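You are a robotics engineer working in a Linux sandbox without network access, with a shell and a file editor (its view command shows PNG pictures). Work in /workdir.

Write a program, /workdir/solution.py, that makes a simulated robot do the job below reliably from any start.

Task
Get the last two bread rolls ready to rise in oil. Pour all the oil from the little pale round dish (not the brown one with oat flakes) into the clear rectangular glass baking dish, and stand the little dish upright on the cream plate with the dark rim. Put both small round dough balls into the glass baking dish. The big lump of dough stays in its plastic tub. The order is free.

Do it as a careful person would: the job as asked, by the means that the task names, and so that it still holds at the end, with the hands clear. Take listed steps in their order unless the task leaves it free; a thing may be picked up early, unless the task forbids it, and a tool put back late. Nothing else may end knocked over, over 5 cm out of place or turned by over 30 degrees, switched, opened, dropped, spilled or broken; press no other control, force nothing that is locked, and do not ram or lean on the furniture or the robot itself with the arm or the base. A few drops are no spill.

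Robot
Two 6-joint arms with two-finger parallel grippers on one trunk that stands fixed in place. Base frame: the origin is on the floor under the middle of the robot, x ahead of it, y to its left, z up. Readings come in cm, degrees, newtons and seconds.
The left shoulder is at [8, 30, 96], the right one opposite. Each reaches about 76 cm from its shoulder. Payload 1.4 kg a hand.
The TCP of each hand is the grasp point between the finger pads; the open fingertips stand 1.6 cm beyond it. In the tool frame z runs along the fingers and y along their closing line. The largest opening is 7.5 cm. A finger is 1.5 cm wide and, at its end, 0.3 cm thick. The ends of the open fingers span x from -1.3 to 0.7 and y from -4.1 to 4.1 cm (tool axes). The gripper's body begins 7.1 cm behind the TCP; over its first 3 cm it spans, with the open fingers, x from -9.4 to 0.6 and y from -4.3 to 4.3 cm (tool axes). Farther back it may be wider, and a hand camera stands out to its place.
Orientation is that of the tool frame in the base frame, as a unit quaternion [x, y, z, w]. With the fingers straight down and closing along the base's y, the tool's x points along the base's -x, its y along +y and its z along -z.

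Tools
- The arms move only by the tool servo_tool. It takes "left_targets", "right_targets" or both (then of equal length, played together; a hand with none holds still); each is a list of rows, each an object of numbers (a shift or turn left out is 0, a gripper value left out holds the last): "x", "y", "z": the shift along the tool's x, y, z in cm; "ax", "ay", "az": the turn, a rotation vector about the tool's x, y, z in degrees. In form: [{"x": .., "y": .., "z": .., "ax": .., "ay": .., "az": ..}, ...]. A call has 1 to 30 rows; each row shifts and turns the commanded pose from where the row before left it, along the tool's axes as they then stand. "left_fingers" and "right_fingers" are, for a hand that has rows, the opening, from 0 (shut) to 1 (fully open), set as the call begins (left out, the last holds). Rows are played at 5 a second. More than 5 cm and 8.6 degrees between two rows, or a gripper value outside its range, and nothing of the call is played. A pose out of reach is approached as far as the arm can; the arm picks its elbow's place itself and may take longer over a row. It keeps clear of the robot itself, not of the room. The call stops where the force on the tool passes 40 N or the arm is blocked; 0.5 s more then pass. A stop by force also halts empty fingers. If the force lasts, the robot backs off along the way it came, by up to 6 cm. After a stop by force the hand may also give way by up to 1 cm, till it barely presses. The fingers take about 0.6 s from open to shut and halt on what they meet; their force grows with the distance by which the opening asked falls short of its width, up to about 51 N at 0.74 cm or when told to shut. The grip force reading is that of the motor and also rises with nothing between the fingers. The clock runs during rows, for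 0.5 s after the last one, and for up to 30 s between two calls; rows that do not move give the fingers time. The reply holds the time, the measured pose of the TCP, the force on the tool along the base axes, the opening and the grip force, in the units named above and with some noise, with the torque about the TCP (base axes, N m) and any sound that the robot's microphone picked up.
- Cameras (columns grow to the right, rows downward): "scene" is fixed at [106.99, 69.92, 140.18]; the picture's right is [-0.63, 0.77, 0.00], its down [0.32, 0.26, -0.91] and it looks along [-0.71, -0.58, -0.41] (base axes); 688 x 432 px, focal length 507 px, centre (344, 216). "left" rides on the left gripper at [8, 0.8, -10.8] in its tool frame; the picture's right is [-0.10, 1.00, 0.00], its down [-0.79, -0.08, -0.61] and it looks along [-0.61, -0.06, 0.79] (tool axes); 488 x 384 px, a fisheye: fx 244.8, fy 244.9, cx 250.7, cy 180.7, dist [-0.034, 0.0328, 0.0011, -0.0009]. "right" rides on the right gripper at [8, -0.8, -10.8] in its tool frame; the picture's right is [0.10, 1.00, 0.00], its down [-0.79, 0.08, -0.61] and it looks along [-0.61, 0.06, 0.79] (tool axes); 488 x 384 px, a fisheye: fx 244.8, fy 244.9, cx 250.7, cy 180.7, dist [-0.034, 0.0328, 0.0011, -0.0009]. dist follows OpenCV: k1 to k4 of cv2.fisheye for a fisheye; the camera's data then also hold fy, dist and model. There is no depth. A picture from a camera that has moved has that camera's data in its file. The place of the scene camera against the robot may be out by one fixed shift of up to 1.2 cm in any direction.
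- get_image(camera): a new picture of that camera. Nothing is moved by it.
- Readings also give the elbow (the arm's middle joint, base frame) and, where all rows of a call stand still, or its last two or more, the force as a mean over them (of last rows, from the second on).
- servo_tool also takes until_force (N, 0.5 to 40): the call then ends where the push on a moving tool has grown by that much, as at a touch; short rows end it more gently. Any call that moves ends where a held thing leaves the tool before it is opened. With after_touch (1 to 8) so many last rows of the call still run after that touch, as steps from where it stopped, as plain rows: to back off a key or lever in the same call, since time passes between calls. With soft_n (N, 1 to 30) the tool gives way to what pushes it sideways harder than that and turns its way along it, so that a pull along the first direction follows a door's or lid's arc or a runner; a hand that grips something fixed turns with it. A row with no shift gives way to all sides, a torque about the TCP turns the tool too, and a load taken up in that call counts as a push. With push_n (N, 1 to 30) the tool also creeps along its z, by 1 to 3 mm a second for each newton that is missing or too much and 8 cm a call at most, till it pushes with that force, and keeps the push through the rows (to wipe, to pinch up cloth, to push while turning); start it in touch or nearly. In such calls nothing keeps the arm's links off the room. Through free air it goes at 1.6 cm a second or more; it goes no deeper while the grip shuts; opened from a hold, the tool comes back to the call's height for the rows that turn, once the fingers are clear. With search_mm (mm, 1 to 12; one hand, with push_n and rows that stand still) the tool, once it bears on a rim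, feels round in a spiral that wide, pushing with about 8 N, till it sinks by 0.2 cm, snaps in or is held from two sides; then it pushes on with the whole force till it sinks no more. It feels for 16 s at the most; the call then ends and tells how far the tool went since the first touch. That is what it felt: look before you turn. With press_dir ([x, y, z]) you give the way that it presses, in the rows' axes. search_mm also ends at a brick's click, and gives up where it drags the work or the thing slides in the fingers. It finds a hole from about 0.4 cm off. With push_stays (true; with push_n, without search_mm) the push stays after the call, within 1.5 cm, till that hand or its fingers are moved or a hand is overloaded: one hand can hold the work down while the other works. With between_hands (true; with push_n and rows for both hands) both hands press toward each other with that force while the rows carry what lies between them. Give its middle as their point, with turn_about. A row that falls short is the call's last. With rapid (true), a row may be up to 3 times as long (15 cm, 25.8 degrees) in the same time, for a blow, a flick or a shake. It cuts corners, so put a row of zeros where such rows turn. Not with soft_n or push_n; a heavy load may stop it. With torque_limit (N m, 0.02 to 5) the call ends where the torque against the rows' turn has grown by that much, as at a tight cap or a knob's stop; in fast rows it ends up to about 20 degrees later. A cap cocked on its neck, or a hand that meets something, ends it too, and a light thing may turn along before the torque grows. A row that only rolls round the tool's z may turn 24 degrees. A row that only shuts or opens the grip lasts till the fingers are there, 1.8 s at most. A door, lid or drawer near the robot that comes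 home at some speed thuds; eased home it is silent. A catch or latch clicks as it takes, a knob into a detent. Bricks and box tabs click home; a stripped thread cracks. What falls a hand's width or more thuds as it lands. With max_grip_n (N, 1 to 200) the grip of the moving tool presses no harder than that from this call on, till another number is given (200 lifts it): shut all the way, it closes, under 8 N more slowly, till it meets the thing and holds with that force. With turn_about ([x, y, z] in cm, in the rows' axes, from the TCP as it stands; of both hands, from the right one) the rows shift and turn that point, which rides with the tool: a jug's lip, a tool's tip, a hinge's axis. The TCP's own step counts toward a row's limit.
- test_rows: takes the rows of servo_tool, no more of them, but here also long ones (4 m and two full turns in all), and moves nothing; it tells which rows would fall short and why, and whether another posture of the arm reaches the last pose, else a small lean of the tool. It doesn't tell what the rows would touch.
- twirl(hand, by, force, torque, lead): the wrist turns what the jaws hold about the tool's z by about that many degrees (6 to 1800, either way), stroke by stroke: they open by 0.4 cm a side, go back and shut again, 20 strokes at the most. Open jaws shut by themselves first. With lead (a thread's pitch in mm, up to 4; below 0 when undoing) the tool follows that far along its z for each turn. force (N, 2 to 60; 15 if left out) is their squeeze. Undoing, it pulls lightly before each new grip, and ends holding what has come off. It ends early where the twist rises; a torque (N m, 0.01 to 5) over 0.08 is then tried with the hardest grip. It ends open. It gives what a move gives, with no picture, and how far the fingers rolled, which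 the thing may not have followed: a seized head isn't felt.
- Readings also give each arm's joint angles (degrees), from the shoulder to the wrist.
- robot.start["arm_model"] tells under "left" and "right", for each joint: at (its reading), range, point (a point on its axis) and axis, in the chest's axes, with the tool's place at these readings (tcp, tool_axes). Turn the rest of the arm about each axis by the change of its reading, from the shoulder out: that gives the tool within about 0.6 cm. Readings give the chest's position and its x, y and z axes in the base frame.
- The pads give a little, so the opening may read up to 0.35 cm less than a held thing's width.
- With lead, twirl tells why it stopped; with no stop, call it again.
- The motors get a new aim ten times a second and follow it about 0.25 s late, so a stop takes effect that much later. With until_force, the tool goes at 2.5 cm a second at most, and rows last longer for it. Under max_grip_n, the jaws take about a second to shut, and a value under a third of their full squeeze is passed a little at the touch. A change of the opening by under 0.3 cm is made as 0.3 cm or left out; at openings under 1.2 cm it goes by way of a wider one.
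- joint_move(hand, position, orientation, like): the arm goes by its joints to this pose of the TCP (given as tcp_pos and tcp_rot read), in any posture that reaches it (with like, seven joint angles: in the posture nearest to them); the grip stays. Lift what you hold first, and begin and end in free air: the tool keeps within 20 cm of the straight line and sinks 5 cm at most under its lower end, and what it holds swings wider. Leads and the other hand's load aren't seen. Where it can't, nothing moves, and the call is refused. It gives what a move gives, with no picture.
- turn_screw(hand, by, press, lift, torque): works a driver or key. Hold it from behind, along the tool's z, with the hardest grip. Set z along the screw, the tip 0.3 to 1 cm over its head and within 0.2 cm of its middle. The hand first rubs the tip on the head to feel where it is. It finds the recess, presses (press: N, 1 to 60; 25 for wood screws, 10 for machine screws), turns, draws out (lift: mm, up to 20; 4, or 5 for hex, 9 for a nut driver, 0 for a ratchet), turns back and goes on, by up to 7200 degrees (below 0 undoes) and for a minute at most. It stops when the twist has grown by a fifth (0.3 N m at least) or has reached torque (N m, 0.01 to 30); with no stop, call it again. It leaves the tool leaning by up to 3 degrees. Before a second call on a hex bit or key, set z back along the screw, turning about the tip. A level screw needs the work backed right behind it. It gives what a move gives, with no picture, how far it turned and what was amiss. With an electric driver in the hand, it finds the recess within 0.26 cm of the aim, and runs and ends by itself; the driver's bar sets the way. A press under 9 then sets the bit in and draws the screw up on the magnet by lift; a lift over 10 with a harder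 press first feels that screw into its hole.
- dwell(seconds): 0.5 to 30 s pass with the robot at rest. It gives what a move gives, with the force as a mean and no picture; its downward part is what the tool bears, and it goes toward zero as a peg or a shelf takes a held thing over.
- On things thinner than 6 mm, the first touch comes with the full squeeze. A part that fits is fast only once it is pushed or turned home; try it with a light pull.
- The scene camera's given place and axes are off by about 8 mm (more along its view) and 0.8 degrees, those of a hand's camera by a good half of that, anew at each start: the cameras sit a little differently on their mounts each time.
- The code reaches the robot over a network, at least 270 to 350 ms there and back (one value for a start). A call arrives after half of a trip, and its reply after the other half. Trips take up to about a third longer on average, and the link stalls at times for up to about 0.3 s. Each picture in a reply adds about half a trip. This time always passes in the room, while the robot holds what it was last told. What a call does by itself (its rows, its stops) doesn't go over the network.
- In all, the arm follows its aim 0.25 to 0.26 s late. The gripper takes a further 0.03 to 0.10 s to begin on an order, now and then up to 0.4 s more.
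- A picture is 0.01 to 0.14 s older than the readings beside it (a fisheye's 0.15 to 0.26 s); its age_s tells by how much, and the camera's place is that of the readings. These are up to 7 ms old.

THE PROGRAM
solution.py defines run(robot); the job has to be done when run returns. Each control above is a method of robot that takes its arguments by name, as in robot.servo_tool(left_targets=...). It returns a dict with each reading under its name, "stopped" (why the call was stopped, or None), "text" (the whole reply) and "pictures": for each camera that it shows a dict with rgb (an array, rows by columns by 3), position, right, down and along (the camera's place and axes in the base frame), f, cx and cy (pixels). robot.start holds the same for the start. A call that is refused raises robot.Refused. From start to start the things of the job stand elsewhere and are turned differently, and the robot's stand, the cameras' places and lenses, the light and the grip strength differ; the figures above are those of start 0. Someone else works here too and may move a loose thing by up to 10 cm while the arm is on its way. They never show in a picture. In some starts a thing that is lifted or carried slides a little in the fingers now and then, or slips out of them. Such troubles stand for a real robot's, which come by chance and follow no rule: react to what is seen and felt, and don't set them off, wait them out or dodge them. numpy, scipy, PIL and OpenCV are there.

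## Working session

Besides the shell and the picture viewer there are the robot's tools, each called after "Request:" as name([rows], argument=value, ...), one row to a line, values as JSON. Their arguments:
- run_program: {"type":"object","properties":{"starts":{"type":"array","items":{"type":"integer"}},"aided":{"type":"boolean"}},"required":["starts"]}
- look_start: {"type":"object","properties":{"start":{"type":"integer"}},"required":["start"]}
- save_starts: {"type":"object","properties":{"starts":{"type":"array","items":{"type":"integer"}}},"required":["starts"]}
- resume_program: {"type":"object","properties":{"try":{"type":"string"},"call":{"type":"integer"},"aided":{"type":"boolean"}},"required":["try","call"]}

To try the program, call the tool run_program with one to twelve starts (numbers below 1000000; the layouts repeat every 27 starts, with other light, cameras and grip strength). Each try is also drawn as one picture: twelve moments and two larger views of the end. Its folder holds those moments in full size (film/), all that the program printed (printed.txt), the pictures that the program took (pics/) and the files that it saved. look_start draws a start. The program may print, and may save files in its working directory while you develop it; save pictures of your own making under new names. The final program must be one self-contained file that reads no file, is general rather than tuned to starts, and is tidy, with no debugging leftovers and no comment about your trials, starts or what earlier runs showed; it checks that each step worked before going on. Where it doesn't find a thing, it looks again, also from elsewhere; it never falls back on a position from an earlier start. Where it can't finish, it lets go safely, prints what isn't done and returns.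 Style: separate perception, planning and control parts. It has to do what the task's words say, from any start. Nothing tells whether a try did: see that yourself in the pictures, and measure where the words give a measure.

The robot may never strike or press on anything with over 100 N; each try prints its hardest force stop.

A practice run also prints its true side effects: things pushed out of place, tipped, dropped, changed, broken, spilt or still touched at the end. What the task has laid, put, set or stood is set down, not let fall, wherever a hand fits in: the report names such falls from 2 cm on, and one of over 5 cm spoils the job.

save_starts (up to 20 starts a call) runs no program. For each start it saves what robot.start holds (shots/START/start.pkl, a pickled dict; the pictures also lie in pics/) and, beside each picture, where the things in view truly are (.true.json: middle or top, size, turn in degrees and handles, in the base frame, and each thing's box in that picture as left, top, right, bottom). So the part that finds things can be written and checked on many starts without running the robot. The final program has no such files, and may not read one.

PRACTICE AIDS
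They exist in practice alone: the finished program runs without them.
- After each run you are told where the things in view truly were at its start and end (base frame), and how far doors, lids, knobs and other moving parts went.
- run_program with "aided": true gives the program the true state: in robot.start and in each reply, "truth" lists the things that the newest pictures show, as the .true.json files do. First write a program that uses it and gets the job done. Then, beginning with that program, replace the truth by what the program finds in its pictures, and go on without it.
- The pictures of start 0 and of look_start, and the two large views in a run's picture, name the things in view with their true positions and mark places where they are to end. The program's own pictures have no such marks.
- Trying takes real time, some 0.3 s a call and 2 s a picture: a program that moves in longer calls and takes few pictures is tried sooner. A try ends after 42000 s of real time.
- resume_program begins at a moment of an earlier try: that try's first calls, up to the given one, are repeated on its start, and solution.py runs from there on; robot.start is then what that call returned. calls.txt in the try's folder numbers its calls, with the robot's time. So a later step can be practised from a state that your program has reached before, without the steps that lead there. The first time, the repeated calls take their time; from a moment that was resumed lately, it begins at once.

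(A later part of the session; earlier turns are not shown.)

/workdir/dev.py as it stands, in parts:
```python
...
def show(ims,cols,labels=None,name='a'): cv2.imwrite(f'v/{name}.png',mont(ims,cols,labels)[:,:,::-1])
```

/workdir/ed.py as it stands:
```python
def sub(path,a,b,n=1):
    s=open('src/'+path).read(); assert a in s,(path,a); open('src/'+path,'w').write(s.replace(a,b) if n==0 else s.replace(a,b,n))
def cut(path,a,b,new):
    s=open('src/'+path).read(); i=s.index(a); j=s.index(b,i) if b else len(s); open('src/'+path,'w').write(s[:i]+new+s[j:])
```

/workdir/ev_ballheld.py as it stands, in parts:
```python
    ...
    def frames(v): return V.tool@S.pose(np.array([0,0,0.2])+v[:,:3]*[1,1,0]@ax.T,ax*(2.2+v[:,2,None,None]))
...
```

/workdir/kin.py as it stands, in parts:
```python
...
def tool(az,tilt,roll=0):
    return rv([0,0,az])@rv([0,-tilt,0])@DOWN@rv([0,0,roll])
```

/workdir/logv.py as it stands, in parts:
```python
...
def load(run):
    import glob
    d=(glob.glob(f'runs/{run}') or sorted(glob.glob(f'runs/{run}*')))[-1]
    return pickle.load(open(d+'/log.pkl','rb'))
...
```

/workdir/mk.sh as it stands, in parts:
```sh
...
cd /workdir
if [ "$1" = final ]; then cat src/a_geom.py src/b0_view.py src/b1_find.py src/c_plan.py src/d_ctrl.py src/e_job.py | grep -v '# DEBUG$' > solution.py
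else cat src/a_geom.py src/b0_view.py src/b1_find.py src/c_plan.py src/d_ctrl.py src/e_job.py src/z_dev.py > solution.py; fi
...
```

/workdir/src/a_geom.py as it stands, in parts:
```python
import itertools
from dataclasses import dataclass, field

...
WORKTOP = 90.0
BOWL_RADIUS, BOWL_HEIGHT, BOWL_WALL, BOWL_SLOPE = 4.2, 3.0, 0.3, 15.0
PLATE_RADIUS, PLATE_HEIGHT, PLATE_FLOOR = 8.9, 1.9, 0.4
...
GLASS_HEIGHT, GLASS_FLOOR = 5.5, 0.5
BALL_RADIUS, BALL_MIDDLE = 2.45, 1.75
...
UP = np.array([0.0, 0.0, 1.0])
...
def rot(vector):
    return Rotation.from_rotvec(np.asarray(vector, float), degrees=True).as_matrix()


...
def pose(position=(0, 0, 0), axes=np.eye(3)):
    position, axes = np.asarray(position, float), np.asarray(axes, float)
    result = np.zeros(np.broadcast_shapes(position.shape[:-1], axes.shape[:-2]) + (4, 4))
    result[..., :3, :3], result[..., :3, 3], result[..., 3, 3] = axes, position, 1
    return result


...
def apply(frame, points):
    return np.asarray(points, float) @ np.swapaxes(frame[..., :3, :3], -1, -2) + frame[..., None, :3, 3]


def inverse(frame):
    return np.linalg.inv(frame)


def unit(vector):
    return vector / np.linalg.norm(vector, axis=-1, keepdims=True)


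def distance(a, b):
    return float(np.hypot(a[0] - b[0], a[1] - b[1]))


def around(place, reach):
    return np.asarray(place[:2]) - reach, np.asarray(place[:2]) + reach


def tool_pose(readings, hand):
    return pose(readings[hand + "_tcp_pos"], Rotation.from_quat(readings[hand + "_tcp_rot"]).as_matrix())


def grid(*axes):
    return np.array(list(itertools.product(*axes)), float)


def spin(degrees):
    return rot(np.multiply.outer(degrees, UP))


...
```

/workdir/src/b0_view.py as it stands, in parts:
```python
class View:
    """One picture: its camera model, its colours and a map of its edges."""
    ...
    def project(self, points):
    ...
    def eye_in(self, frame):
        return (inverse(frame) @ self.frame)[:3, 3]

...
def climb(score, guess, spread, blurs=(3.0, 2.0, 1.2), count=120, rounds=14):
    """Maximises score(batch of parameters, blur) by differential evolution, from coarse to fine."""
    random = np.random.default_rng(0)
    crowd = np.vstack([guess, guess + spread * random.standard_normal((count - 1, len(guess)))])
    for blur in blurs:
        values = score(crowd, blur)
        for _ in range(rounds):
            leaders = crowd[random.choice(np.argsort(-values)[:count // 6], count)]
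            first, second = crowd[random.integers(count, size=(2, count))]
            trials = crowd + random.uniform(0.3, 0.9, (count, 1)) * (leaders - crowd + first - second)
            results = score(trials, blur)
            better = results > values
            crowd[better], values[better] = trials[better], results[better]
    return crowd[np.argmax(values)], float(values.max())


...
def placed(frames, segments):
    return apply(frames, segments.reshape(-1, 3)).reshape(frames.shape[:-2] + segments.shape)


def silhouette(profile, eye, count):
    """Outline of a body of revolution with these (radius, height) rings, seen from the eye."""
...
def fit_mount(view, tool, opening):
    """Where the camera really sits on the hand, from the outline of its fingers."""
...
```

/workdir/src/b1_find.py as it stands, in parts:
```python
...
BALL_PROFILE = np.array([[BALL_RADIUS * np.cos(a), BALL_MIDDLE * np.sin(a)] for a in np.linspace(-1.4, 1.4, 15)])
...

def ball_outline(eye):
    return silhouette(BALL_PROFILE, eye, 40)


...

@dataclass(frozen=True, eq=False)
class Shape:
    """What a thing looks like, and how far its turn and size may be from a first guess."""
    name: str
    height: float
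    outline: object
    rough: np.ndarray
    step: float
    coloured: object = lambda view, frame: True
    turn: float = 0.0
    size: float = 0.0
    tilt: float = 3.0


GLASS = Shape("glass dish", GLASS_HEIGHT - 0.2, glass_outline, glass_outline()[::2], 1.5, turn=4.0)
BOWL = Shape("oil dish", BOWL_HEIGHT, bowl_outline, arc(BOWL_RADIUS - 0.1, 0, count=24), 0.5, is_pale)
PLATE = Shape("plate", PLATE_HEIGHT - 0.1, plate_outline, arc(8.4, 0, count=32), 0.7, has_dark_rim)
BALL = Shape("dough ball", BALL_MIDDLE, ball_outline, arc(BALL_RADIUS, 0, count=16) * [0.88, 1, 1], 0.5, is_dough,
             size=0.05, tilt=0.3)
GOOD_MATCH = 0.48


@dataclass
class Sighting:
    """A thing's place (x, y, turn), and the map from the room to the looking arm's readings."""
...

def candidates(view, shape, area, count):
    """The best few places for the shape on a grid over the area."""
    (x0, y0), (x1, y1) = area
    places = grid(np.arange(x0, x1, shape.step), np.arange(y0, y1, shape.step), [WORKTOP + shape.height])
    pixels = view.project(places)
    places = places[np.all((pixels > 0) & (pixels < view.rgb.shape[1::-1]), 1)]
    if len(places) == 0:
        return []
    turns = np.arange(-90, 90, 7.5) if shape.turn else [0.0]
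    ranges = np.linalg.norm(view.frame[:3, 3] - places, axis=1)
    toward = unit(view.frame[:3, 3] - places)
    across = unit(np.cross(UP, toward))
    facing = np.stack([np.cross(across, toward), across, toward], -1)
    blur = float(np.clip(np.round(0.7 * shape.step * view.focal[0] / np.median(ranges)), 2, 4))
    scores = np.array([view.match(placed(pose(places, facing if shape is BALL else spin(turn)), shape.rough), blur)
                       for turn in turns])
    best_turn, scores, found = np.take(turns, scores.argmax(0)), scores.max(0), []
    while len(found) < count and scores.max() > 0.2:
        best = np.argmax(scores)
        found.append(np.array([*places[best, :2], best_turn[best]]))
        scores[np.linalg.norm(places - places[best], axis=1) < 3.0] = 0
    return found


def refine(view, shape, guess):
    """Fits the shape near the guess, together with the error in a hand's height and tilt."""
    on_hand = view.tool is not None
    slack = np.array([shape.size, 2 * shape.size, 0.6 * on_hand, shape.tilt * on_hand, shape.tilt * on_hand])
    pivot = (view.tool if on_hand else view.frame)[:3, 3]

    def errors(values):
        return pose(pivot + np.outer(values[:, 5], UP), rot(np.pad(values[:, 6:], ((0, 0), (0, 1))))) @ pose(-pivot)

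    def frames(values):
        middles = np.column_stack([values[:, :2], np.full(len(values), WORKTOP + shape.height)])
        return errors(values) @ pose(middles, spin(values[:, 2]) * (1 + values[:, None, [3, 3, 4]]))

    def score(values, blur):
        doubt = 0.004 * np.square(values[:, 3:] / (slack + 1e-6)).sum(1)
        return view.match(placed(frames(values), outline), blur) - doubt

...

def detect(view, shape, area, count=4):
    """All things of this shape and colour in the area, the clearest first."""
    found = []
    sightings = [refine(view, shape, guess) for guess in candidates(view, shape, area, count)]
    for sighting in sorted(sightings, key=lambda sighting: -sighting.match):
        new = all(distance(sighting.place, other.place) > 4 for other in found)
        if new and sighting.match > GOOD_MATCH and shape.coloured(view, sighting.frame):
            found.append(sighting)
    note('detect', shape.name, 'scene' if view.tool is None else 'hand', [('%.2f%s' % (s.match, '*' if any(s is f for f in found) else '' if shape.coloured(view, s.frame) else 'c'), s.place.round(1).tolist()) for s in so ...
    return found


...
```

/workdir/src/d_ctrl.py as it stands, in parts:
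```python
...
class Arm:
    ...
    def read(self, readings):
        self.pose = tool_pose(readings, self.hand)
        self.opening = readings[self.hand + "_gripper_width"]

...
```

View /workdir/v/a.png

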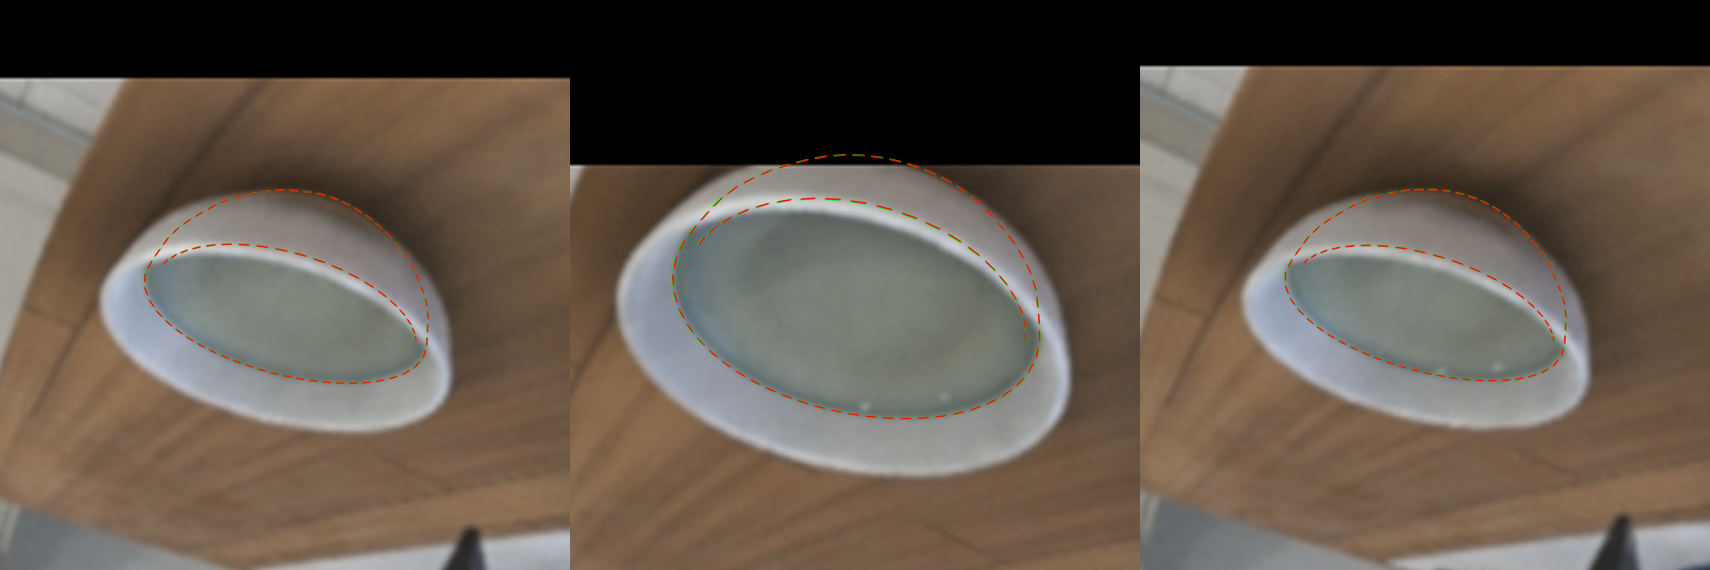

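```bash
cd /workdir && sed -e 's/_run_code\.//' runs/013_start17/dbg.txt | awk '/do_balls/{f=1} f' | cut -c1-230 | grep -v "detect plate\|detect glass" | head -100; grep "lay_ball_in_glass.spot" runs/013_start*/dbg.txt | cut -c1-150
```

```text
PIC #58 scene do_balls.glance dough [58.0, 35.9, 91.5]|dough [70.9, 36.1, 91.5]|glass [63.8, 17.9, 92.7]|oil d [70.1, -10.8, 91.9]|side  [72.0, -10.0, 90.9]
PIC #59 scene do_balls.search dough [58.0, 35.9, 91.5]|dough [70.9, 36.1, 91.5]|glass [63.8, 17.9, 92.7]|oil d [70.1, -10.8, 91.9]|side  [72.0, -10.0, 90.9]
detect dough ball scene [('0.85*', [71.1, 36.3, 0.0]), ('0.84*', [58.0, 36.2, 0.0]), ('0.54c', [67.5, -11.6, 0.0]), ('0.50c', [70.9, -13.8, 0.0])]
  left t=120.3 aim [ 49.09  35.09 109.  ] lag [-0.15  0.1   0.21] [-0.  -0.5 -0.2] open 7.49 F [-7.5, -0.2, -5.5] 
PIC #61 left do_balls.search.look_down_on dough [58.0, 35.9, 91.5]|dough [70.9, 36.1, 91.5]|glass [63.8, 17.9, 92.7]|oil d [70.1, -10.8, 91.9]|side  [72.0, -10.0, 90.9]
detect dough ball hand [('0.86*', [58.3, 36.0, 0.0]), ('0.69*', [71.1, 35.5, 0.0]), ('0.60c', [53.9, 25.7, 0.0]), ('0.38c', [59.4, 26.1, 0.0])] [ 0.03 -0.  ] [58.32 35.99 91.73]
PIC #62 scene do_balls.pick_ball.choose_ball_grip dough [58.0, 35.9, 91.5]|dough [70.9, 36.1, 91.5]|glass [63.8, 17.9, 92.7]|oil d [70.1, -10.8, 91.9]|side  [72.0, -10.0, 90.9]
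detect dough ball scene [('0.85*', [71.1, 36.3, 0.0]), ('0.80*', [58.0, 36.1, 0.0]), ('0.46c', [75.5, 15.9, 0.0]), ('0.36c', [64.6, 21.1, 0.0])]
ball pick [-60.  45.   0.] room 1.6 lift -0.2 margin 34.1
  left t=125.7 aim [58.24 36.11 99.91] lag [-0.08 -0.11 -0.07] [0.5 0.4 0.3] open 6.79 F [6.2, 1.1, 1.9] 
PIC #64 left do_balls.pick_ball.spot dough [58.0, 35.9, 91.5]|dough [70.9, 36.1, 91.5]|glass [63.8, 17.9, 92.7]|oil d [70.1, -10.8, 91.9]|side  [72.0, -10.0, 90.9]
detect dough ball hand [('0.67*', [58.5, 36.4, 0.0]), ('0.66', [58.5, 36.4, 0.0])] [-0.03 -0.11] [58.5  36.39 91.55]
PIC #65 scene do_balls.pick_ball.glance dough [58.0, 35.9, 91.5]|dough [70.9, 36.1, 91.5]|glass [63.8, 17.9, 92.7]|oil d [70.1, -10.8, 91.9]|side  [72.0, -10.0, 90.9]
  left t=129.2 aim [58.5  36.61 95.78] lag [-0.06 -0.17 -0.65] [0.4 1.1 0.1] open 6.79 F [7.2, 1.3, 2.6] 
  left t=130.4 aim [58.47 36.67 96.36] lag [-0.06 -0.15 -0.96] [ 0.1  1.2 -0.1] open 6.79 F [5.1, 1.5, -0.1] 
PIC #68 left do_balls.pick_ball.spot dough [58.0, 35.9, 91.5]|dough [70.9, 36.1, 91.5]|glass [63.8, 17.9, 92.7]|oil d [70.1, -10.8, 91.9]|side  [72.0, -10.0, 90.9]
detect dough ball hand [('0.65*', [58.3, 36.3, 0.0]), ('0.65', [58.3, 36.3, 0.0])] [-0.03 -0.06] [58.26 36.29 91.57]
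  left t=133.1 aim [58.24 36.56 93.4 ] lag [-0.   -0.09 -0.61] [-0.   1.  -0.1] open 6.79 F [4.9, 2.2, 1.3] 
  left t=134.6 aim [58.18 36.49 92.8 ] lag [-0.04 -0.07 -0.63] [-0.2  0.9 -0.2] open 6.79 F [5.8, 2.6, 0.7] 
  left t=136.0 aim [58.22 36.47 92.2 ] lag [-0.06 -0.06 -0.23] [-0.3  0.7 -0.4] open 6.79 F [7.0, 3.2, 1.7] 
  left t=137.5 aim [58.23 36.47 91.6 ] lag [-0.05 -0.19  0.33] [-0.5  0.2 -0.2] open 6.79 F [5.5, 2.4, 2.8] 
  left t=138.9 aim [58.23 36.59 91.  ] lag [-0.07 -0.29  0.86] [-0.6 -0.4  0.1] open 6.79 F [-3.9, -2.2, 1.2] 
  left t=140.4 aim [58.25 36.7  90.4 ] lag [-0.13 -0.29  1.43] [-0.8 -1.1  0.2] open 6.79 F [-2.6, -0.7, 2.6] 
  left t=142.1 aim [58.25 36.7  91.83] lag [ 0.01 -0.28  0.55] [-0.6 -0.9  0.2] open 6.79 F [-6.7, -3.5, -1.8] 
PIC #76 left do_balls.pick_ball dough [58.0, 35.9, 91.5]|dough [70.9, 36.1, 91.5]|glass [63.8, 17.9, 92.7]|oil d [70.1, -10.8, 91.9]|side  [72.0, -10.0, 90.9]
  left t=146.4 aim [58.25 36.7  91.83] lag [ 0.01 -0.15  0.38] [-0.2 -0.2 -0.2] open 3.72 F [-2.7, -2.1, -0.8] 
PIC #78 left do_balls.pick_ball dough [58.3, 36.1, 91.6]|dough [70.9, 36.1, 91.5]|glass [63.8, 17.9, 92.7]|oil d [70.1, -10.8, 91.9]|side  [72.0, -10.0, 90.9]
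  left t=149.9 aim [58.25 36.7  93.83] lag [-0.03 -0.08  0.13] [-0.1  0.2  0. ] open 3.34 F [0.8, -0.8, 0.0] stopped in row 7 (left hand): the held thing left the tool; the commanded pose is now the measured one
MISHAP stopped in row 7 (left hand): the held thing left the tool; the commanded pose is now the measured one
PIC #81 left recover.holding dough [58.3, 36.1, 93.1]|dough [70.9, 36.1, 91.5]|glass [63.8, 17.9, 92.7]|oil d [70.1, -10.8, 91.9]|side  [72.0, -10.0, 90.9]
dough in fingers 20.286732 75.69623
ball place [68.88 17.02 92.25] room 4.3 lift 0.0 margin 14.6 tipped 0
  left t=157.5 aim [ 68.74  17.04 100.21] lag [-0.08  0.23 -0.05] [ 0.1  0.3 -0.3] open 3.34 F [8.2, -1.8, 1.4] 
PIC #83 scene do_balls.lay_ball_in_glass.glance dough [69.0, 17.3, 98.6]|dough [70.9, 36.1, 91.5]|glass [63.8, 17.9, 92.7]|oil d [70.1, -10.8, 91.9]|side  [72.0, -10.0, 90.9]
PIC #84 left do_balls.lay_ball_in_glass.holding dough [69.0, 17.3, 98.6]|dough [70.9, 36.1, 91.5]|glass [63.8, 17.9, 92.7]|oil d [70.1, -10.8, 91.9]|side  [72.0, -10.0, 90.9]
dough in fingers 23.012304 79.36564
  left t=161.8 aim [68.83 16.82 93.06] lag [0.13 0.24 0.06] [-0.2 -0.6 -0.2] open 3.34 F [7.3, -0.8, 1.4] 
PIC #86 left do_balls.lay_ball_in_glass dough [69.3, 17.2, 92.1]|dough [70.9, 36.1, 91.5]|glass [63.8, 17.9, 92.7]|oil d [70.1, -10.8, 91.9]|side  [72.0, -10.0, 90.9]
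  left t=165.0 aim [68.83 16.82 93.06] lag [0.13 0.38 0.03] [-0.2 -0.4 -0.1] open 6.05 F [0.1, 0.4, -0.3] 
  left t=167.9 aim [ 68.83  16.82 101.56] lag [0.09 0.19 0.78] [-0.2 -1.1 -0.1] open 6.05 F [-5.7, 0.8, -1.3] 
PIC #89 left do_balls.lay_ball_in_glass.spot dough [69.2, 17.2, 92.1]|dough [70.9, 36.1, 91.5]|glass [63.8, 17.9, 92.7]|oil d [70.1, -10.8, 91.9]|side  [72.0, -10.0, 90.9]
detect dough ball hand [('0.45', [71.3, 16.8, 0.0])]
detect dough ball hand [('0.45', [71.3, 16.8, 0.0]), ('0.44c', [74.9, 9.7, 0.0]), ('0.43c', [72.9, 26.9, 0.0]), ('0.41c', [66.7, 6.0, 0.0])]
MISHAP the dough ball is not where it was
  left t=174.9 aim [ 28.  46. 112.] lag [ 0.24  0.27 -0.2 ] [-0.1  0.   0.1] open 6.05 F [1.8, -0.7, 1.3] 
PIC #91 scene do_balls.glance dough [69.2, 17.2, 92.1]|dough [70.9, 36.1, 91.5]|glass [63.8, 17.9, 92.7]|oil d [70.1, -10.8, 91.9]|side  [72.0, -10.0, 90.9]
PIC #92 scene do_balls.search dough [69.2, 17.2, 92.1]|dough [70.9, 36.1, 91.5]|glass [63.8, 17.9, 92.7]|oil d [70.1, -10.8, 91.9]|side  [72.0, -10.0, 90.9]
detect dough ball scene [('0.86*', [71.1, 36.3, 0.0]), ('0.71*', [69.2, 17.2, 0.0]), ('0.55c', [67.4, -11.6, 0.0]), ('0.51c', [70.9, -13.8, 0.0])]
  left t=180.6 aim [ 53.78  34.65 109.  ] lag [ 0.11  0.25 -0.72] [-0.2  1.1 -0.1] open 7.49 F [8.7, 1.7, 4.2] 
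PIC #94 left do_balls.search.look_down_on dough [69.2, 17.2, 92.1]|dough [70.9, 36.1, 91.5]|glass [63.8, 17.9, 92.7]|oil d [70.1, -10.8, 91.9]|side  [72.0, -10.0, 90.9]
detect dough ball hand [('0.74*', [71.3, 35.7, 0.0]), ('0.45c', [73.8, 23.9, 0.0]), ('0.39c', [66.4, 31.7, 0.0]), ('0.36c', [72.7, 30.8, 0.0])] [ 0.01 -0.01] [71.3  35.74 92.07]
PIC #95 scene do_balls.pick_ball.choose_ball_grip dough [69.2, 17.2, 92.1]|dough [70.9, 36.1, 91.5]|glass [63.8, 17.9, 92.7]|oil d [70.1, -10.8, 91.9]|side  [72.0, -10.0, 90.9]
detect dough ball scene [('0.84*', [71.1, 36.3, 0.0]), ('0.72*', [69.2, 17.2, 0.0]), ('0.49c', [75.5, 16.0, 0.0]), ('0.38c', [83.4, 16.7, 0.0])]
ball pick [-15.  50.   0.] room 0.5 lift -0.3 margin 19.5
  left t=185.1 aim [71.18 35.76 99.83] lag [-0.15 -0.16 -0.13] [-0.2  0.6  0.2] open 6.79 F [-8.9, -2.7, -2.5] 
PIC #97 left do_balls.pick_ball.spot dough [69.2, 17.2, 92.1]|dough [70.9, 36.1, 91.5]|glass [63.8, 17.9, 92.7]|oil d [70.1, -10.8, 91.9]|side  [72.0, -10.0, 90.9]
detect dough ball hand [('0.56*', [71.0, 36.5, 0.0]), ('0.37c', [73.7, 31.2, 0.0])] [-0.01  0.07] [71.02 36.52 91.94]
PIC #98 scene do_balls.pick_ball.glance dough [69.2, 17.2, 92.1]|dough [70.9, 36.1, 91.5]|glass [63.8, 17.9, 92.7]|oil d [70.1, -10.8, 91.9]|side  [72.0, -10.0, 90.9]
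  left t=188.7 aim [71.04 36.71 96.16] lag [ 0.09 -0.17 -0.11] [0. 0. 0.] open 6.79 F [9.5, 1.1, 1.0] 
  left t=190.1 aim [70.81 36.71 96.13] lag [ 0.09 -0.16 -0.01] [0.1 0.1 0. ] open 6.79 F [-3.6, -1.2, -1.4] 
PIC #101 left do_balls.pick_ball.spot dough [69.2, 17.2, 92.1]|dough [70.9, 36.1, 91.5]|glass [63.8, 17.9, 92.7]|oil d [70.1, -10.8, 91.9]|side  [72.0, -10.0, 90.9]
detect dough ball hand [('0.63*', [70.2, 36.6, 0.0]), ('0.63', [70.4, 36.6, 0.0])] [0.02 0.12] [70.24 36.59 92.14]
  left t=193.1 aim [70.02 36.77 92.94] lag [ 0.13 -0.2  -0.68] [0.1 0.4 0.1] open 6.79 F [8.3, 0.9, 1.6] 
  left t=194.5 aim [69.98 36.82 92.34] lag [ 0.16 -0.24 -0.12] [0.2 0.3 0.1] open 6.79 F [11.3, 1.3, 3.2] 
  left t=196.0 aim [69.95 36.85 91.74] lag [ 0.17 -0.24  0.44] [ 0.3 -0.2  0.1] open 6.79 F [9.9, 1.3, 3.4] 
  left t=197.4 aim [69.95 36.85 91.14] lag [ 0.15 -0.24  0.97] [ 0.2 -0.9  0. ] open 6.79 F [5.3, 1.3, 4.5] 
  left t=198.9 aim [69.95 36.85 92.11] lag [ 0.15 -0.25  0.54] [ 0.1 -0.4 -0. ] open 6.79 F [-7.7, -1.9, -1.1] 
PIC #107 left do_balls.pick_ball dough [69.2, 17.2, 92.1]|dough [70.9, 36.1, 91.5]|glass [63.8, 17.9, 92.7]|oil d [70.1, -10.8, 91.9]|side  [72.0, -10.0, 90.9]
  left t=202.3 aim [69.95 36.85 92.11] lag [ 0.11 -0.17  0.39] [-0.2 -0.3 -0.2] open 4.32 F [-7.2, -0.6, 0.1] 
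PIC #109 left do_balls.pick_ball dough [69.2, 17.2, 92.1]|dough [71.0, 36.4, 91.6]|glass [63.8, 17.9, 92.7]|oil d [70.1, -10.8, 91.9]|side  [72.0, -10.0, 90.9]
  left t=205.2 aim [69.95 36.85 94.11] lag [-0.12 -0.14 -0.14] [-0.3  0.2 -0.1] open 3.94 F [-14.0, -3.0, -3.2] 
ball place [68.89 17.07 92.25] room 3.9 lift 0.0 margin 32.2 tipped 0
  left t=209.8 aim [ 68.77  17.1  100.5 ] lag [-0.13  0.34 -0.08] [ 0.1  0.3 -0.2] open 3.94 F [3.7, -0.6, -0.1] 
PIC #112 scene do_balls.lay_ball_in_glass.glance dough [69.2, 17.2, 92.1]|dough [69.5, 17.5, 99.3]|glass [63.8, 17.9, 92.7]|oil d [70.1, -10.8, 91.9]|side  [72.0, -10.0, 90.9]
  left t=213.3 aim [68.9  16.75 93.38] lag [0.8  0.07 1.37] [-0.6 -2.8 -0.2] open 3.94 F [1.0, 0.7, 1.5] 
  left t=215.1 aim [67.96 17.03 91.93] lag [ 1.11 -0.05  1.88] [-1.  -3.6 -0.2] open 3.94 F [-10.5, 2.3, -0.4] 
PIC #115 left do_balls.lay_ball_in_glass dough [69.3, 17.1, 91.7]|dough [70.3, 17.0, 94.3]|glass [63.8, 17.9, 92.7]|oil d [70.1, -10.8, 91.9]|side  [72.0, -10.0, 90.9]
  left t=217.0 aim [67.96 17.03 91.93] lag [0.48 0.04 1.11] [-0.5 -1.8 -0.2] open 6.02 F [1.1, 1.2, 1.3] 
  left t=219.9 aim [ 67.96  17.03 100.43] lag [0.05 0.13 0.2 ] [-0.1 -0.3 -0.1] open 6.02 F [-13.1, 4.0, -5.8] 
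PIC #118 left do_balls.lay_ball_in_glass.spot dough [69.4, 17.1, 91.8]|dough [70.9, 16.9, 94.2]|glass [63.8, 17.9, 92.7]|oil d [70.1, -10.8, 91.9]|side  [72.0, -10.0, 90.9]
detect dough ball hand [('0.52*', [71.0, 16.7, 0.0]), ('0.38', [67.2, 11.5, 0.0])] [0.03 0.01] [70.95 16.66 90.83]
PIC #119 scene do_balls.glance dough [69.4, 17.1, 91.8]|dough [70.9, 16.9, 94.2]|glass [63.8, 17.9, 92.7]|oil d [70.1, -10.8, 91.9]|side  [72.0, -10.0, 90.9]
PIC #120 scene do_balls.search dough [69.4, 17.1, 91.8]|dough [70.9, 16.9, 94.2]|glass [63.8, 17.9, 92.7]|oil d [70.1, -10.8, 91.9]|side  [72.0, -10.0, 90.9]
detect dough ball scene [('0.55c', [67.5, -11.8, 0.0]), ('0.53c', [75.5, 15.7, 0.0]), ('0.53c', [56.0, 16.5, 0.0]), ('0.50c', [70.6, -14.0, 0.0])]
  left t=228.3 aim [ 28.  46. 112.] lag [ 0.21  0.21 -0.25] [-0.1  0.1 -0. ] open 6.02 F [3.8, 1.8, 3.9] 
  right t=232.5 aim [ 34.13 -14.37 109.  ] lag [ 0.12 -0.25 -0.2 ] [ 0.1 -0.4 -0.2] open 7.49 F [-4.3, -4.3, -5.6] 
PIC #123 right do_balls.search.look_down_on dough [69.4, 17.1, 91.8]|dough [70.9, 16.9, 94.2]|glass [63.8, 17.9, 92.7]|oil d [70.1, -10.8, 91.9]|side  [72.0, -10.0, 90.9]
detect dough ball hand [('0.32c', [30.4, -7.5, 0.0]), ('0.31c', [56.6, -8.3, 0.0]), ('0.30c', [37.2, -7.0, 0.0]), ('0.30c', [36.8, -19.5, 0.0])]
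  right t=237.5 aim [ 28. -46. 112.] lag [ 0.06 -0.05 -0.32] [ 0.1  0.1 -0.2] open 7.49 F [-1.3, 2.0, -4.0] 
  left t=239.8 aim [ 37.38  39.41 109.  ] lag [-0.23  0.03  0.05] [-0.2 -0.5 -0.5] open 7.49 F [-3.1, -0.6, -2.8] 
PIC #126 left do_balls.search.look_down_on dough [69.4, 17.1, 91.8]|dough [70.9, 16.9, 94.2]|glass [63.8, 17.9, 92.7]|oil d [70.1, -10.8, 91.9]|side  [72.0, -10.0, 90.9]
detect dough ball hand [('0.37c', [30.3, 48.1, 0.0]), ('0.36c', [55.8, 26.4, 0.0]), ('0.35c', [35.2, 55.5, 0.0]), ('0.31c', [36.9, 39.7, 0.0])]
  left t=243.8 aim [ 39.46  18.84 109.  ] lag [-0.28  0.23 -0.02] [-0.4 -0.   0.3] open 7.49 F [-4.3, 2.1, -2.7] 
PIC #128 left do_balls.search.look_down_on dough [69.4, 17.1, 91.8]|dough [70.9, 16.9, 94.2]|glass [63.8, 17.9, 92.7]|oil d [70.1, -10.8, 91.9]|side  [72.0, -10.0, 90.9]
detect dough ball hand [('0.48c', [57.3, 28.7, 0.0]), ('0.43c', [53.3, 11.6, 0.0]), ('0.41c', [60.0, 11.1, 0.0]), ('0.38c', [61.7, 0.3, 0.0])]
  left t=248.7 aim [ 28.  46. 112.] lag [ 0.03  0.09 -0.19] [ 0.1  0.3 -0.1] open 7.49 F [-0.5, -3.2, -4.1] 
  right t=253.8 aim [ 51.85 -15.77 109.  ] lag [ 0.37 -0.32 -0.81] [-0.3  0.7 -0.3] open 7.49 F [9.4, 2.4, 5.4] 
PIC #131 right do_balls.search.look_down_on dough [69.4, 17.1, 91.8]|dough [70.9, 16.9, 94.2]|glass [63.8, 17.9, 92.7]|oil d [70.1, -10.8, 91.9]|side  [72.0, -10.0, 90.9]
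detect dough ball hand [('0.48c', [73.1, -7.9, 0.0]), ('0.46c', [71.8, -12.4, 0.0]), ('0.43c', [74.9, 0.8, 0.0]), ('0.36c', [68.8, -5.1, 0.0])]
  right t=259.3 aim [ 28. -46. 112.] lag [ 0.17 -0.1  -0.44] [-0.2  0.1 -0.3] open 7.49 F [1.8, 1.2, -0.5] 
runs/013_start0/dbg.txt:PIC #76 left do_balls.lay_ball_in_glass.spot dough [47.1, 30.7, 92.1]|dough [55.9, 51.1, 91.5]|glass [51.0, 30.0, 92.7]|oil d 
runs/013_start0/dbg.txt:PIC #102 left do_balls.lay_ball_in_glass.spot dough [47.1, 30.7, 92.1]|dough [58.9, 30.8, 92.1]|glass [51.0, 30.0, 92.7]|oil d
runs/013_start17/dbg.txt:PIC #89 left do_balls.lay_ball_in_glass.spot dough [69.2, 17.2, 92.1]|dough [70.9, 36.1, 91.5]|glass [63.8, 17.9, 92.7]|oil d
runs/013_start17/dbg.txt:PIC #118 left do_balls.lay_ball_in_glass.spot dough [69.4, 17.1, 91.8]|dough [70.9, 16.9, 94.2]|glass [63.8, 17.9, 92.7]|oil 
runs/013_start22/dbg.txt:PIC #205 left do_balls.lay_ball_in_glass.spot dough [48.0, 40.9, 91.5]|dough [58.3, 24.5, 92.1]|glass [50.3, 23.2, 92.7]|oil 
runs/013_start22/dbg.txt:PIC #231 left do_balls.lay_ball_in_glass.spot dough [42.7, 22.6, 92.1]|dough [58.3, 24.5, 92.1]|glass [50.3, 23.2, 92.7]|oil 
```

```bash
cd /workdir && cat > t2.py <<'E'
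from ev_ballheld import *
ims=[];lab=[]
for run,idx in (('013_start17',(64,68,76,78,81,84,86,89,97,101,107,109)),('013_start22',(205,231)),('013_start0',(76,102))):
    for f in frames(run):
        if f['i'] in idx: ims.append(f['pic']['rgb'][0:260,110:390]); lab.append(run[9:]+' %d'%f['i'])
ims=[cv2.resize(i,None,fx=1.5,fy=1.5,interpolation=cv2.INTER_CUBIC) for i in ims]
show(ims,4,lab)
E
python t2.py
```

```text
(no output)
```

View /workdir/v/a.png

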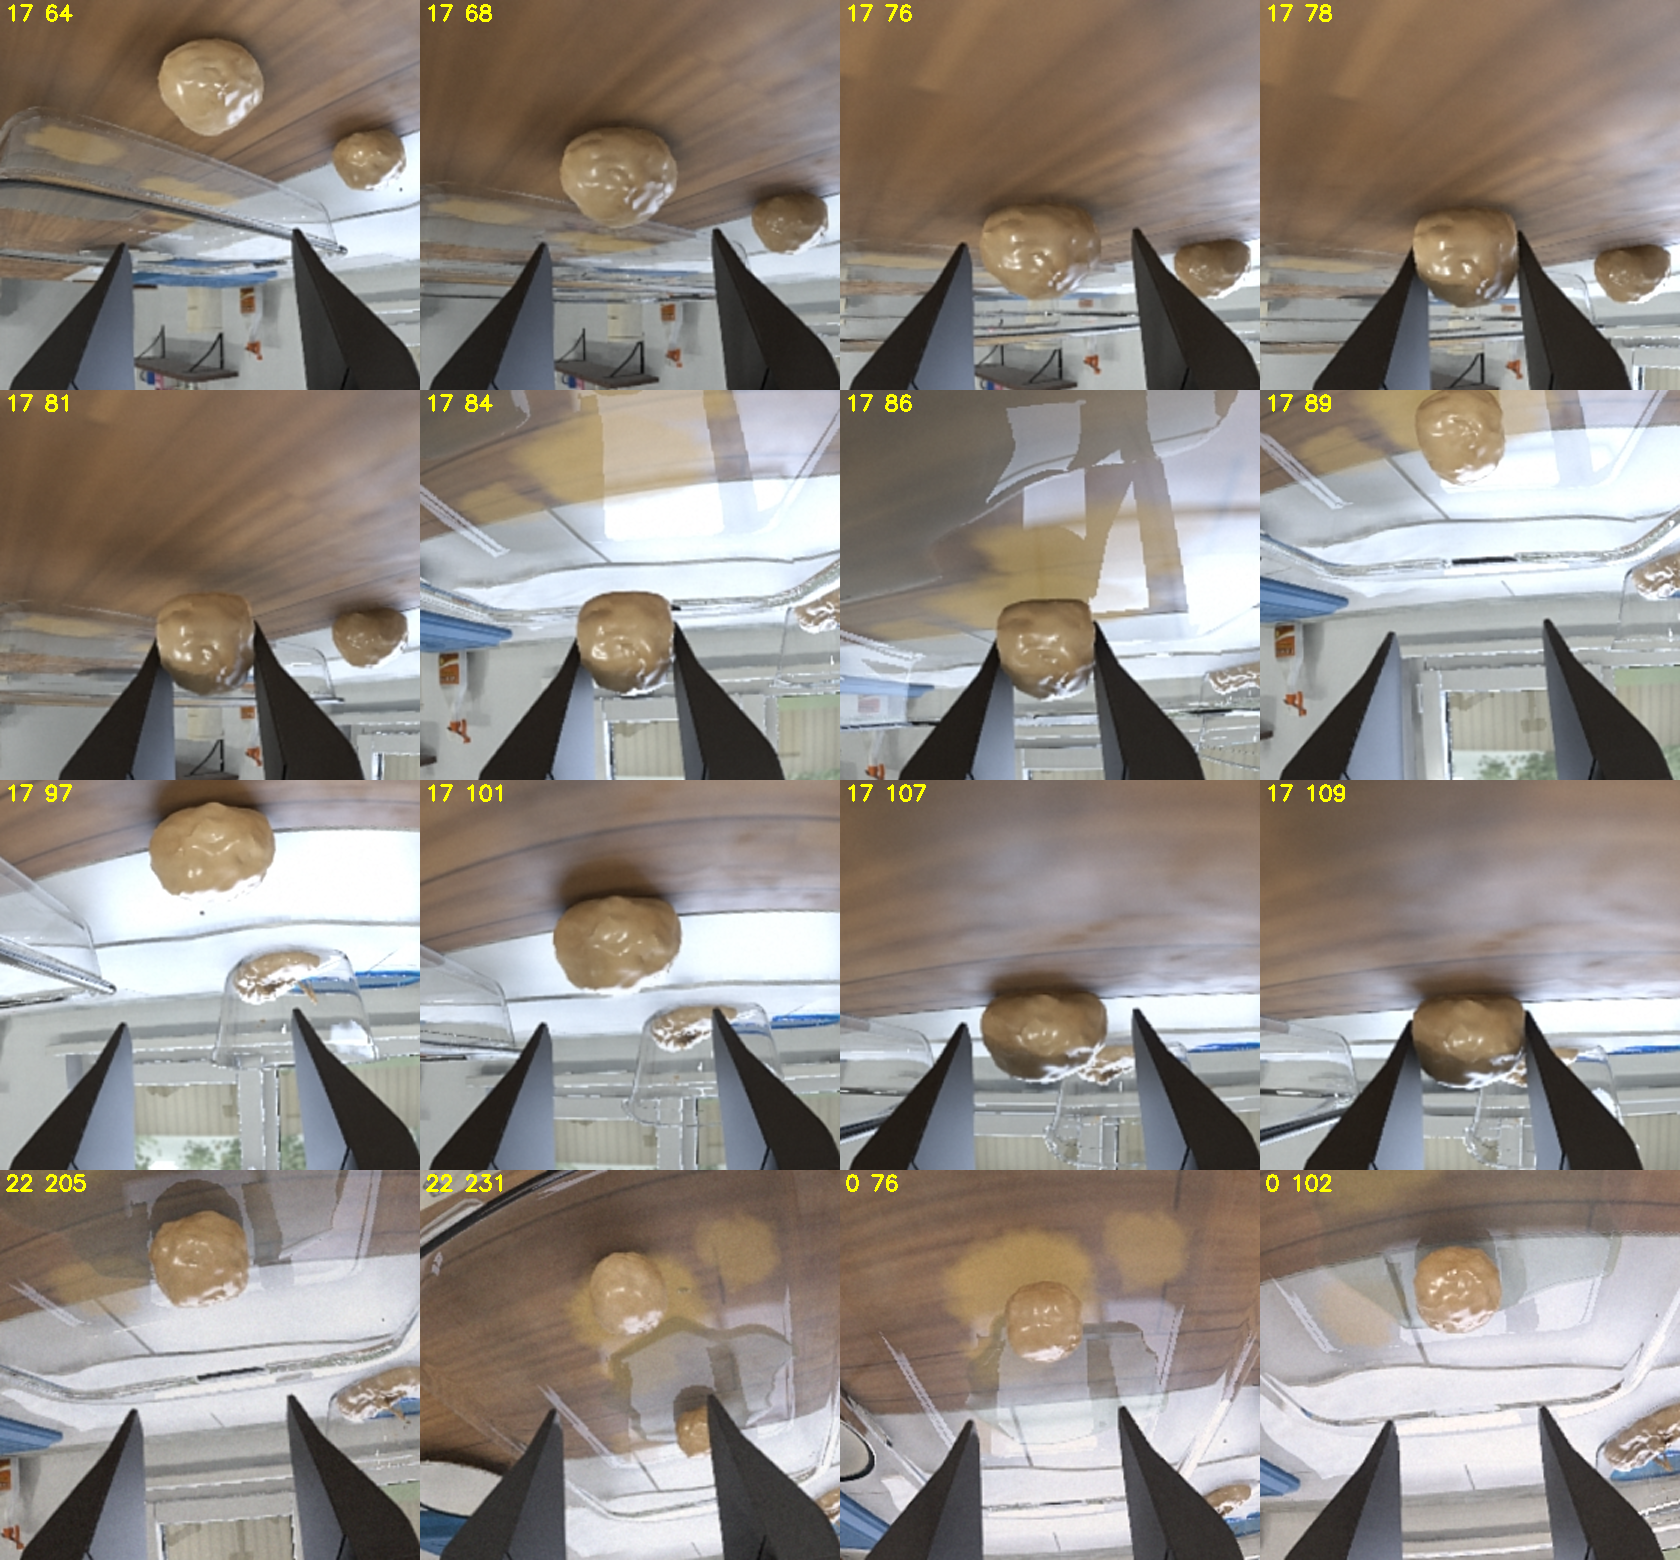

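```bash
cd /workdir && tail -qn1 runs/013_*/dbg.txt && rm -rf old/src2 && cp -r src old/src2 && python - <<'E'
from ed import *
cut('b1_find.py','@dataclass(frozen=True, eq=False)','@dataclass\nclass Sighting','''@dataclass(frozen=True, eq=False)
class Shape:
    """What a thing looks like, and how far its turn, size and tilt may be from a first guess."""
    name: str
    height: float
    outline: object
    step: float
    coloured: object = lambda view, frame: True
    turn: float = 0.0
    size: float = 0.0
    tilt: float = 3.0


GLASS = Shape("glass dish", GLASS_HEIGHT - 0.2, glass_outline, 1.5, turn=4.0)
BOWL = Shape("oil dish", BOWL_HEIGHT, bowl_outline, 0.6, is_pale)
PLATE = Shape("plate", PLATE_HEIGHT - 0.1, plate_outline, 0.8, has_dark_rim)
BALL = Shape("dough ball", BALL_MIDDLE, ball_outline, 0.5, is_dough, size=0.05, tilt=0.3)
SQUEEZED_BALL = replace(BALL, height=2.1, outline=lambda eye: ball_outline(eye, (0.86, 1.15)), size=0.08)
GOOD_MATCH = 0.48


''')
sub('a_geom.py','import dataclass, field','import dataclass, field, replace')
sub('b1_find.py','''def ball_outline(eye):
    return silhouette(BALL_PROFILE, eye, 40)''','''def ball_outline(eye, scale=(1, 1)):
    return silhouette(BALL_PROFILE * scale, eye, 40)''')
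sub('b0_view.py','''    return apply(frames, segments.reshape(-1, 3)).reshape(frames.shape[:-2] + segments.shape)''','''    return apply(frames, segments.reshape(*segments.shape[:-3], -1, 3)).reshape(frames.shape[:-2] + segments.shape[-3:])''')
sub('b0_view.py','''    random = np.random.default_rng(0)
    crowd = np.vstack([guess, guess + spread * random.standard_normal((count - 1, len(guess)))])''','''    random = np.random.default_rng(0)
    crowd = np.vstack([guess, guess + spread * random.standard_normal((count - 1, len(guess)))])''')
cut('b1_find.py','def candidates(','def detect(','''def candidates(view, shape, area, count):
    """The best few places and turns for the shape on a grid over the area."""
    (x0, y0), (x1, y1) = area
    levels = np.arange(-2.0, 2.1) if view.tool is not None and shape.tilt > 1 else np.zeros(1)
    places = grid(np.arange(x0, x1, shape.step), np.arange(y0, y1, shape.step), WORKTOP + shape.height + levels)
    pixels, eyes = view.project(places), view.frame[:3, 3] - places
    visible = np.all((pixels > 0) & (pixels < view.rgb.shape[1::-1]), 1) & (eyes[:, 2] > 0.5)
    places, eyes = places[visible], eyes[visible]
    if len(places) == 0:
        return []
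    reach = np.median(np.linalg.norm(eyes, axis=1))
    slopes = np.radians(np.arange(2.5, 90, 5))
    outlines = np.array([shape.outline(reach * np.array([np.cos(slope), 0, np.sin(slope)]))[::2] for slope in slopes])
    outlines = outlines[np.abs(np.arcsin(unit(eyes)[:, 2:]) - slopes).argmin(1)]
    bearings = np.degrees(np.arctan2(eyes[:, 1], eyes[:, 0]))
    turns = np.arange(-90, 90, 7.5) if shape.turn else [0.0]
    blur = float(np.clip(np.round(0.7 * shape.step * view.focal[0] / reach), 2, 4))
    scores = np.array([view.match(placed(pose(places, spin(turn if shape.turn else bearings)), outlines), blur)
                       for turn in turns])
    best_turn, scores, found = np.take(turns, scores.argmax(0)), scores.max(0), []
    while len(found) < count and scores.max() > 0.2:
        best = np.argmax(scores)
        found.append(np.append(places[best], best_turn[best]))
        scores[np.linalg.norm(places - places[best], axis=1) < 3.0] = 0
    return found


def refine(view, shape, guess):
    """Fits the shape near the guess, together with the error in a hand's height and tilt."""
    on_hand = view.tool is not None
    pivot = (view.tool if on_hand else view.frame)[:3, 3]
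    ray = unit(guess[:3] - view.frame[:3, 3])
    across = unit(np.cross(UP, ray))
    shifts = np.array([ray, across, np.cross(ray, across) if on_hand else np.cross(UP, across)])
    slack = np.array([shape.size, 2 * shape.size, shape.tilt * on_hand, shape.tilt * on_hand, 0.6 * on_hand])

    def frames(values):
        """The shape's poses as the camera sees them, and the errors of the hand that they imply."""
        middles, tilts = guess[:3] + values[:, :3] @ shifts, rot(np.pad(values[:, 6:], ((0, 0), (0, 1))))
        raised = np.einsum("ni,ni->n", middles - pivot, tilts[:, :, 2]) + pivot[2] - WORKTOP - shape.height
        return pose(middles, tilts @ spin(guess[3] + values[:, 3]) * (1 + values[:, None, [4, 4, 5]])), tilts, raised

    def score(values, blur):
        poses, _, raised = frames(values)
        doubt = 0.004 * np.square(np.column_stack([values[:, 4:], raised]) / (slack + 1e-4)).sum(1)
        return view.match(placed(poses, outline), blur) - doubt

    values, spread = np.zeros(8), np.array([1.2 * on_hand, 0.6, 0.6, shape.turn, *slack[:4]])
    for blurs in ((3.0, 2.0), (1.2,)):
        outline = shape.outline(view.eye_in(frames(values[None])[0][0]))
        values, match = climb(score, values, spread, blurs, 80 if on_hand else 40)
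        spread = spread / 4
    (frame,), (tilt,), (raised,) = frames(values[None])
    to_readings = pose(pivot + raised * UP, tilt) @ pose(-pivot)
    return Sighting(np.append((inverse(to_readings) @ frame)[:2, 3], guess[3] + values[3]), to_readings, frame, match)


''')
E
cat > ev_find.py <<'E'
from dev import *
import time,types
def load_src(d):
    m=types.ModuleType('sol'+d[-1]); sys.modules[m.__name__]=m
    exec('\n'.join(open(f'{d}/{n}.py').read() for n in('a_geom','b0_view','b1_find')),m.__dict__); m.note=lambda *a:None; return m
O=load_src('old/src2'); S=load_src('src')
mounts={}
def hv(S,f):
    if f['cam']=='scene': return S.View(f['pic'])
    key=(f['run'],f['cam']); h=f['cam']
    if key not in mounts:
        s=pickle.load(open(f'runs/{f["run"]}/log.pkl','rb'))[0][2]
        T=S.tool_pose(s,h); V=S.View(s['pictures'][h])
        mounts[key]=(S.inverse(T)@V.frame,S.fit_mount(V,T,s[h+'_gripper_width']))
    n,m=mounts[key]; V=S.View(f['pic']); V.tool=V.frame@S.inverse(n); V.frame=V.tool@m
    return V
def one(M,f,name,p,reach,count):
    V=hv(M,f); t=time.process_time(); r=M.detect(V,getattr(M,name),M.around(p,reach),count); t=time.process_time()-t
    if not r: return '  none %.1fs'%t+' '*30
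    s=min(r,key=lambda s:M.distance(s.place,p)) if 'BALL' in name else r[0]
    return '%.2f err %5.1f %5.1f tilt %5.1f %5.1f %.1fs'%(s.match,*(s.place[:2]-p[:2]),*(s.to_readings[:2,2]*57.3),t)
if __name__=='__main__':
  import collections; print(collections.Counter(f['tag'] for f in frames('0*',None,['left','right'])))
E
python ev_find.py
```

```text
cpu 15
cpu 35
cpu 57
cpu 43
Counter({'search.look_down_on': 194, None: 55, 'pick_ball.spot': 46, 'do_balls.pick_ball': 38, 'search_glass.look_down_on': 30, 'ball_hover': 20, 'ball_near': 20, 'ball_at': 20, 'ball_lifted': 20, 'ball_over': 20, 'ball_down': 20, 'survey_after': 20, 'pour0': 16, 'pick_bowl.watch_bowl': 15, 'pick_bowl.spot': 14, 'do_oil.pick_bowl': 14, 'pour.watch_bowl': 11, 'survey_glass': 8, 'survey_bowl': 8, 'bowl_hover': 8, 'bowl_near': 8, 'bowl_at': 8, 'bowl_pinched': 8, 'bowl_lifted': 8, 'pour_end': 8, 'plate_high': 8, 'plate_hover': 8, 'plate_at': 8, 'plate_left': 8, 'plate_check': 8, 'survey_balls': 8, 'lay_ball_in_glass.spot': 7, 'do_balls.lay_ball_in_glass': 6, 'stand_bowl_on_plate.watch_bowl': 5, 'stand_bowl_on_plate.spot': 5, 'check_bowl.look_down_on': 4, 'lay_ball_in_glass.holding': 2, 'recover.holding': 1})
```

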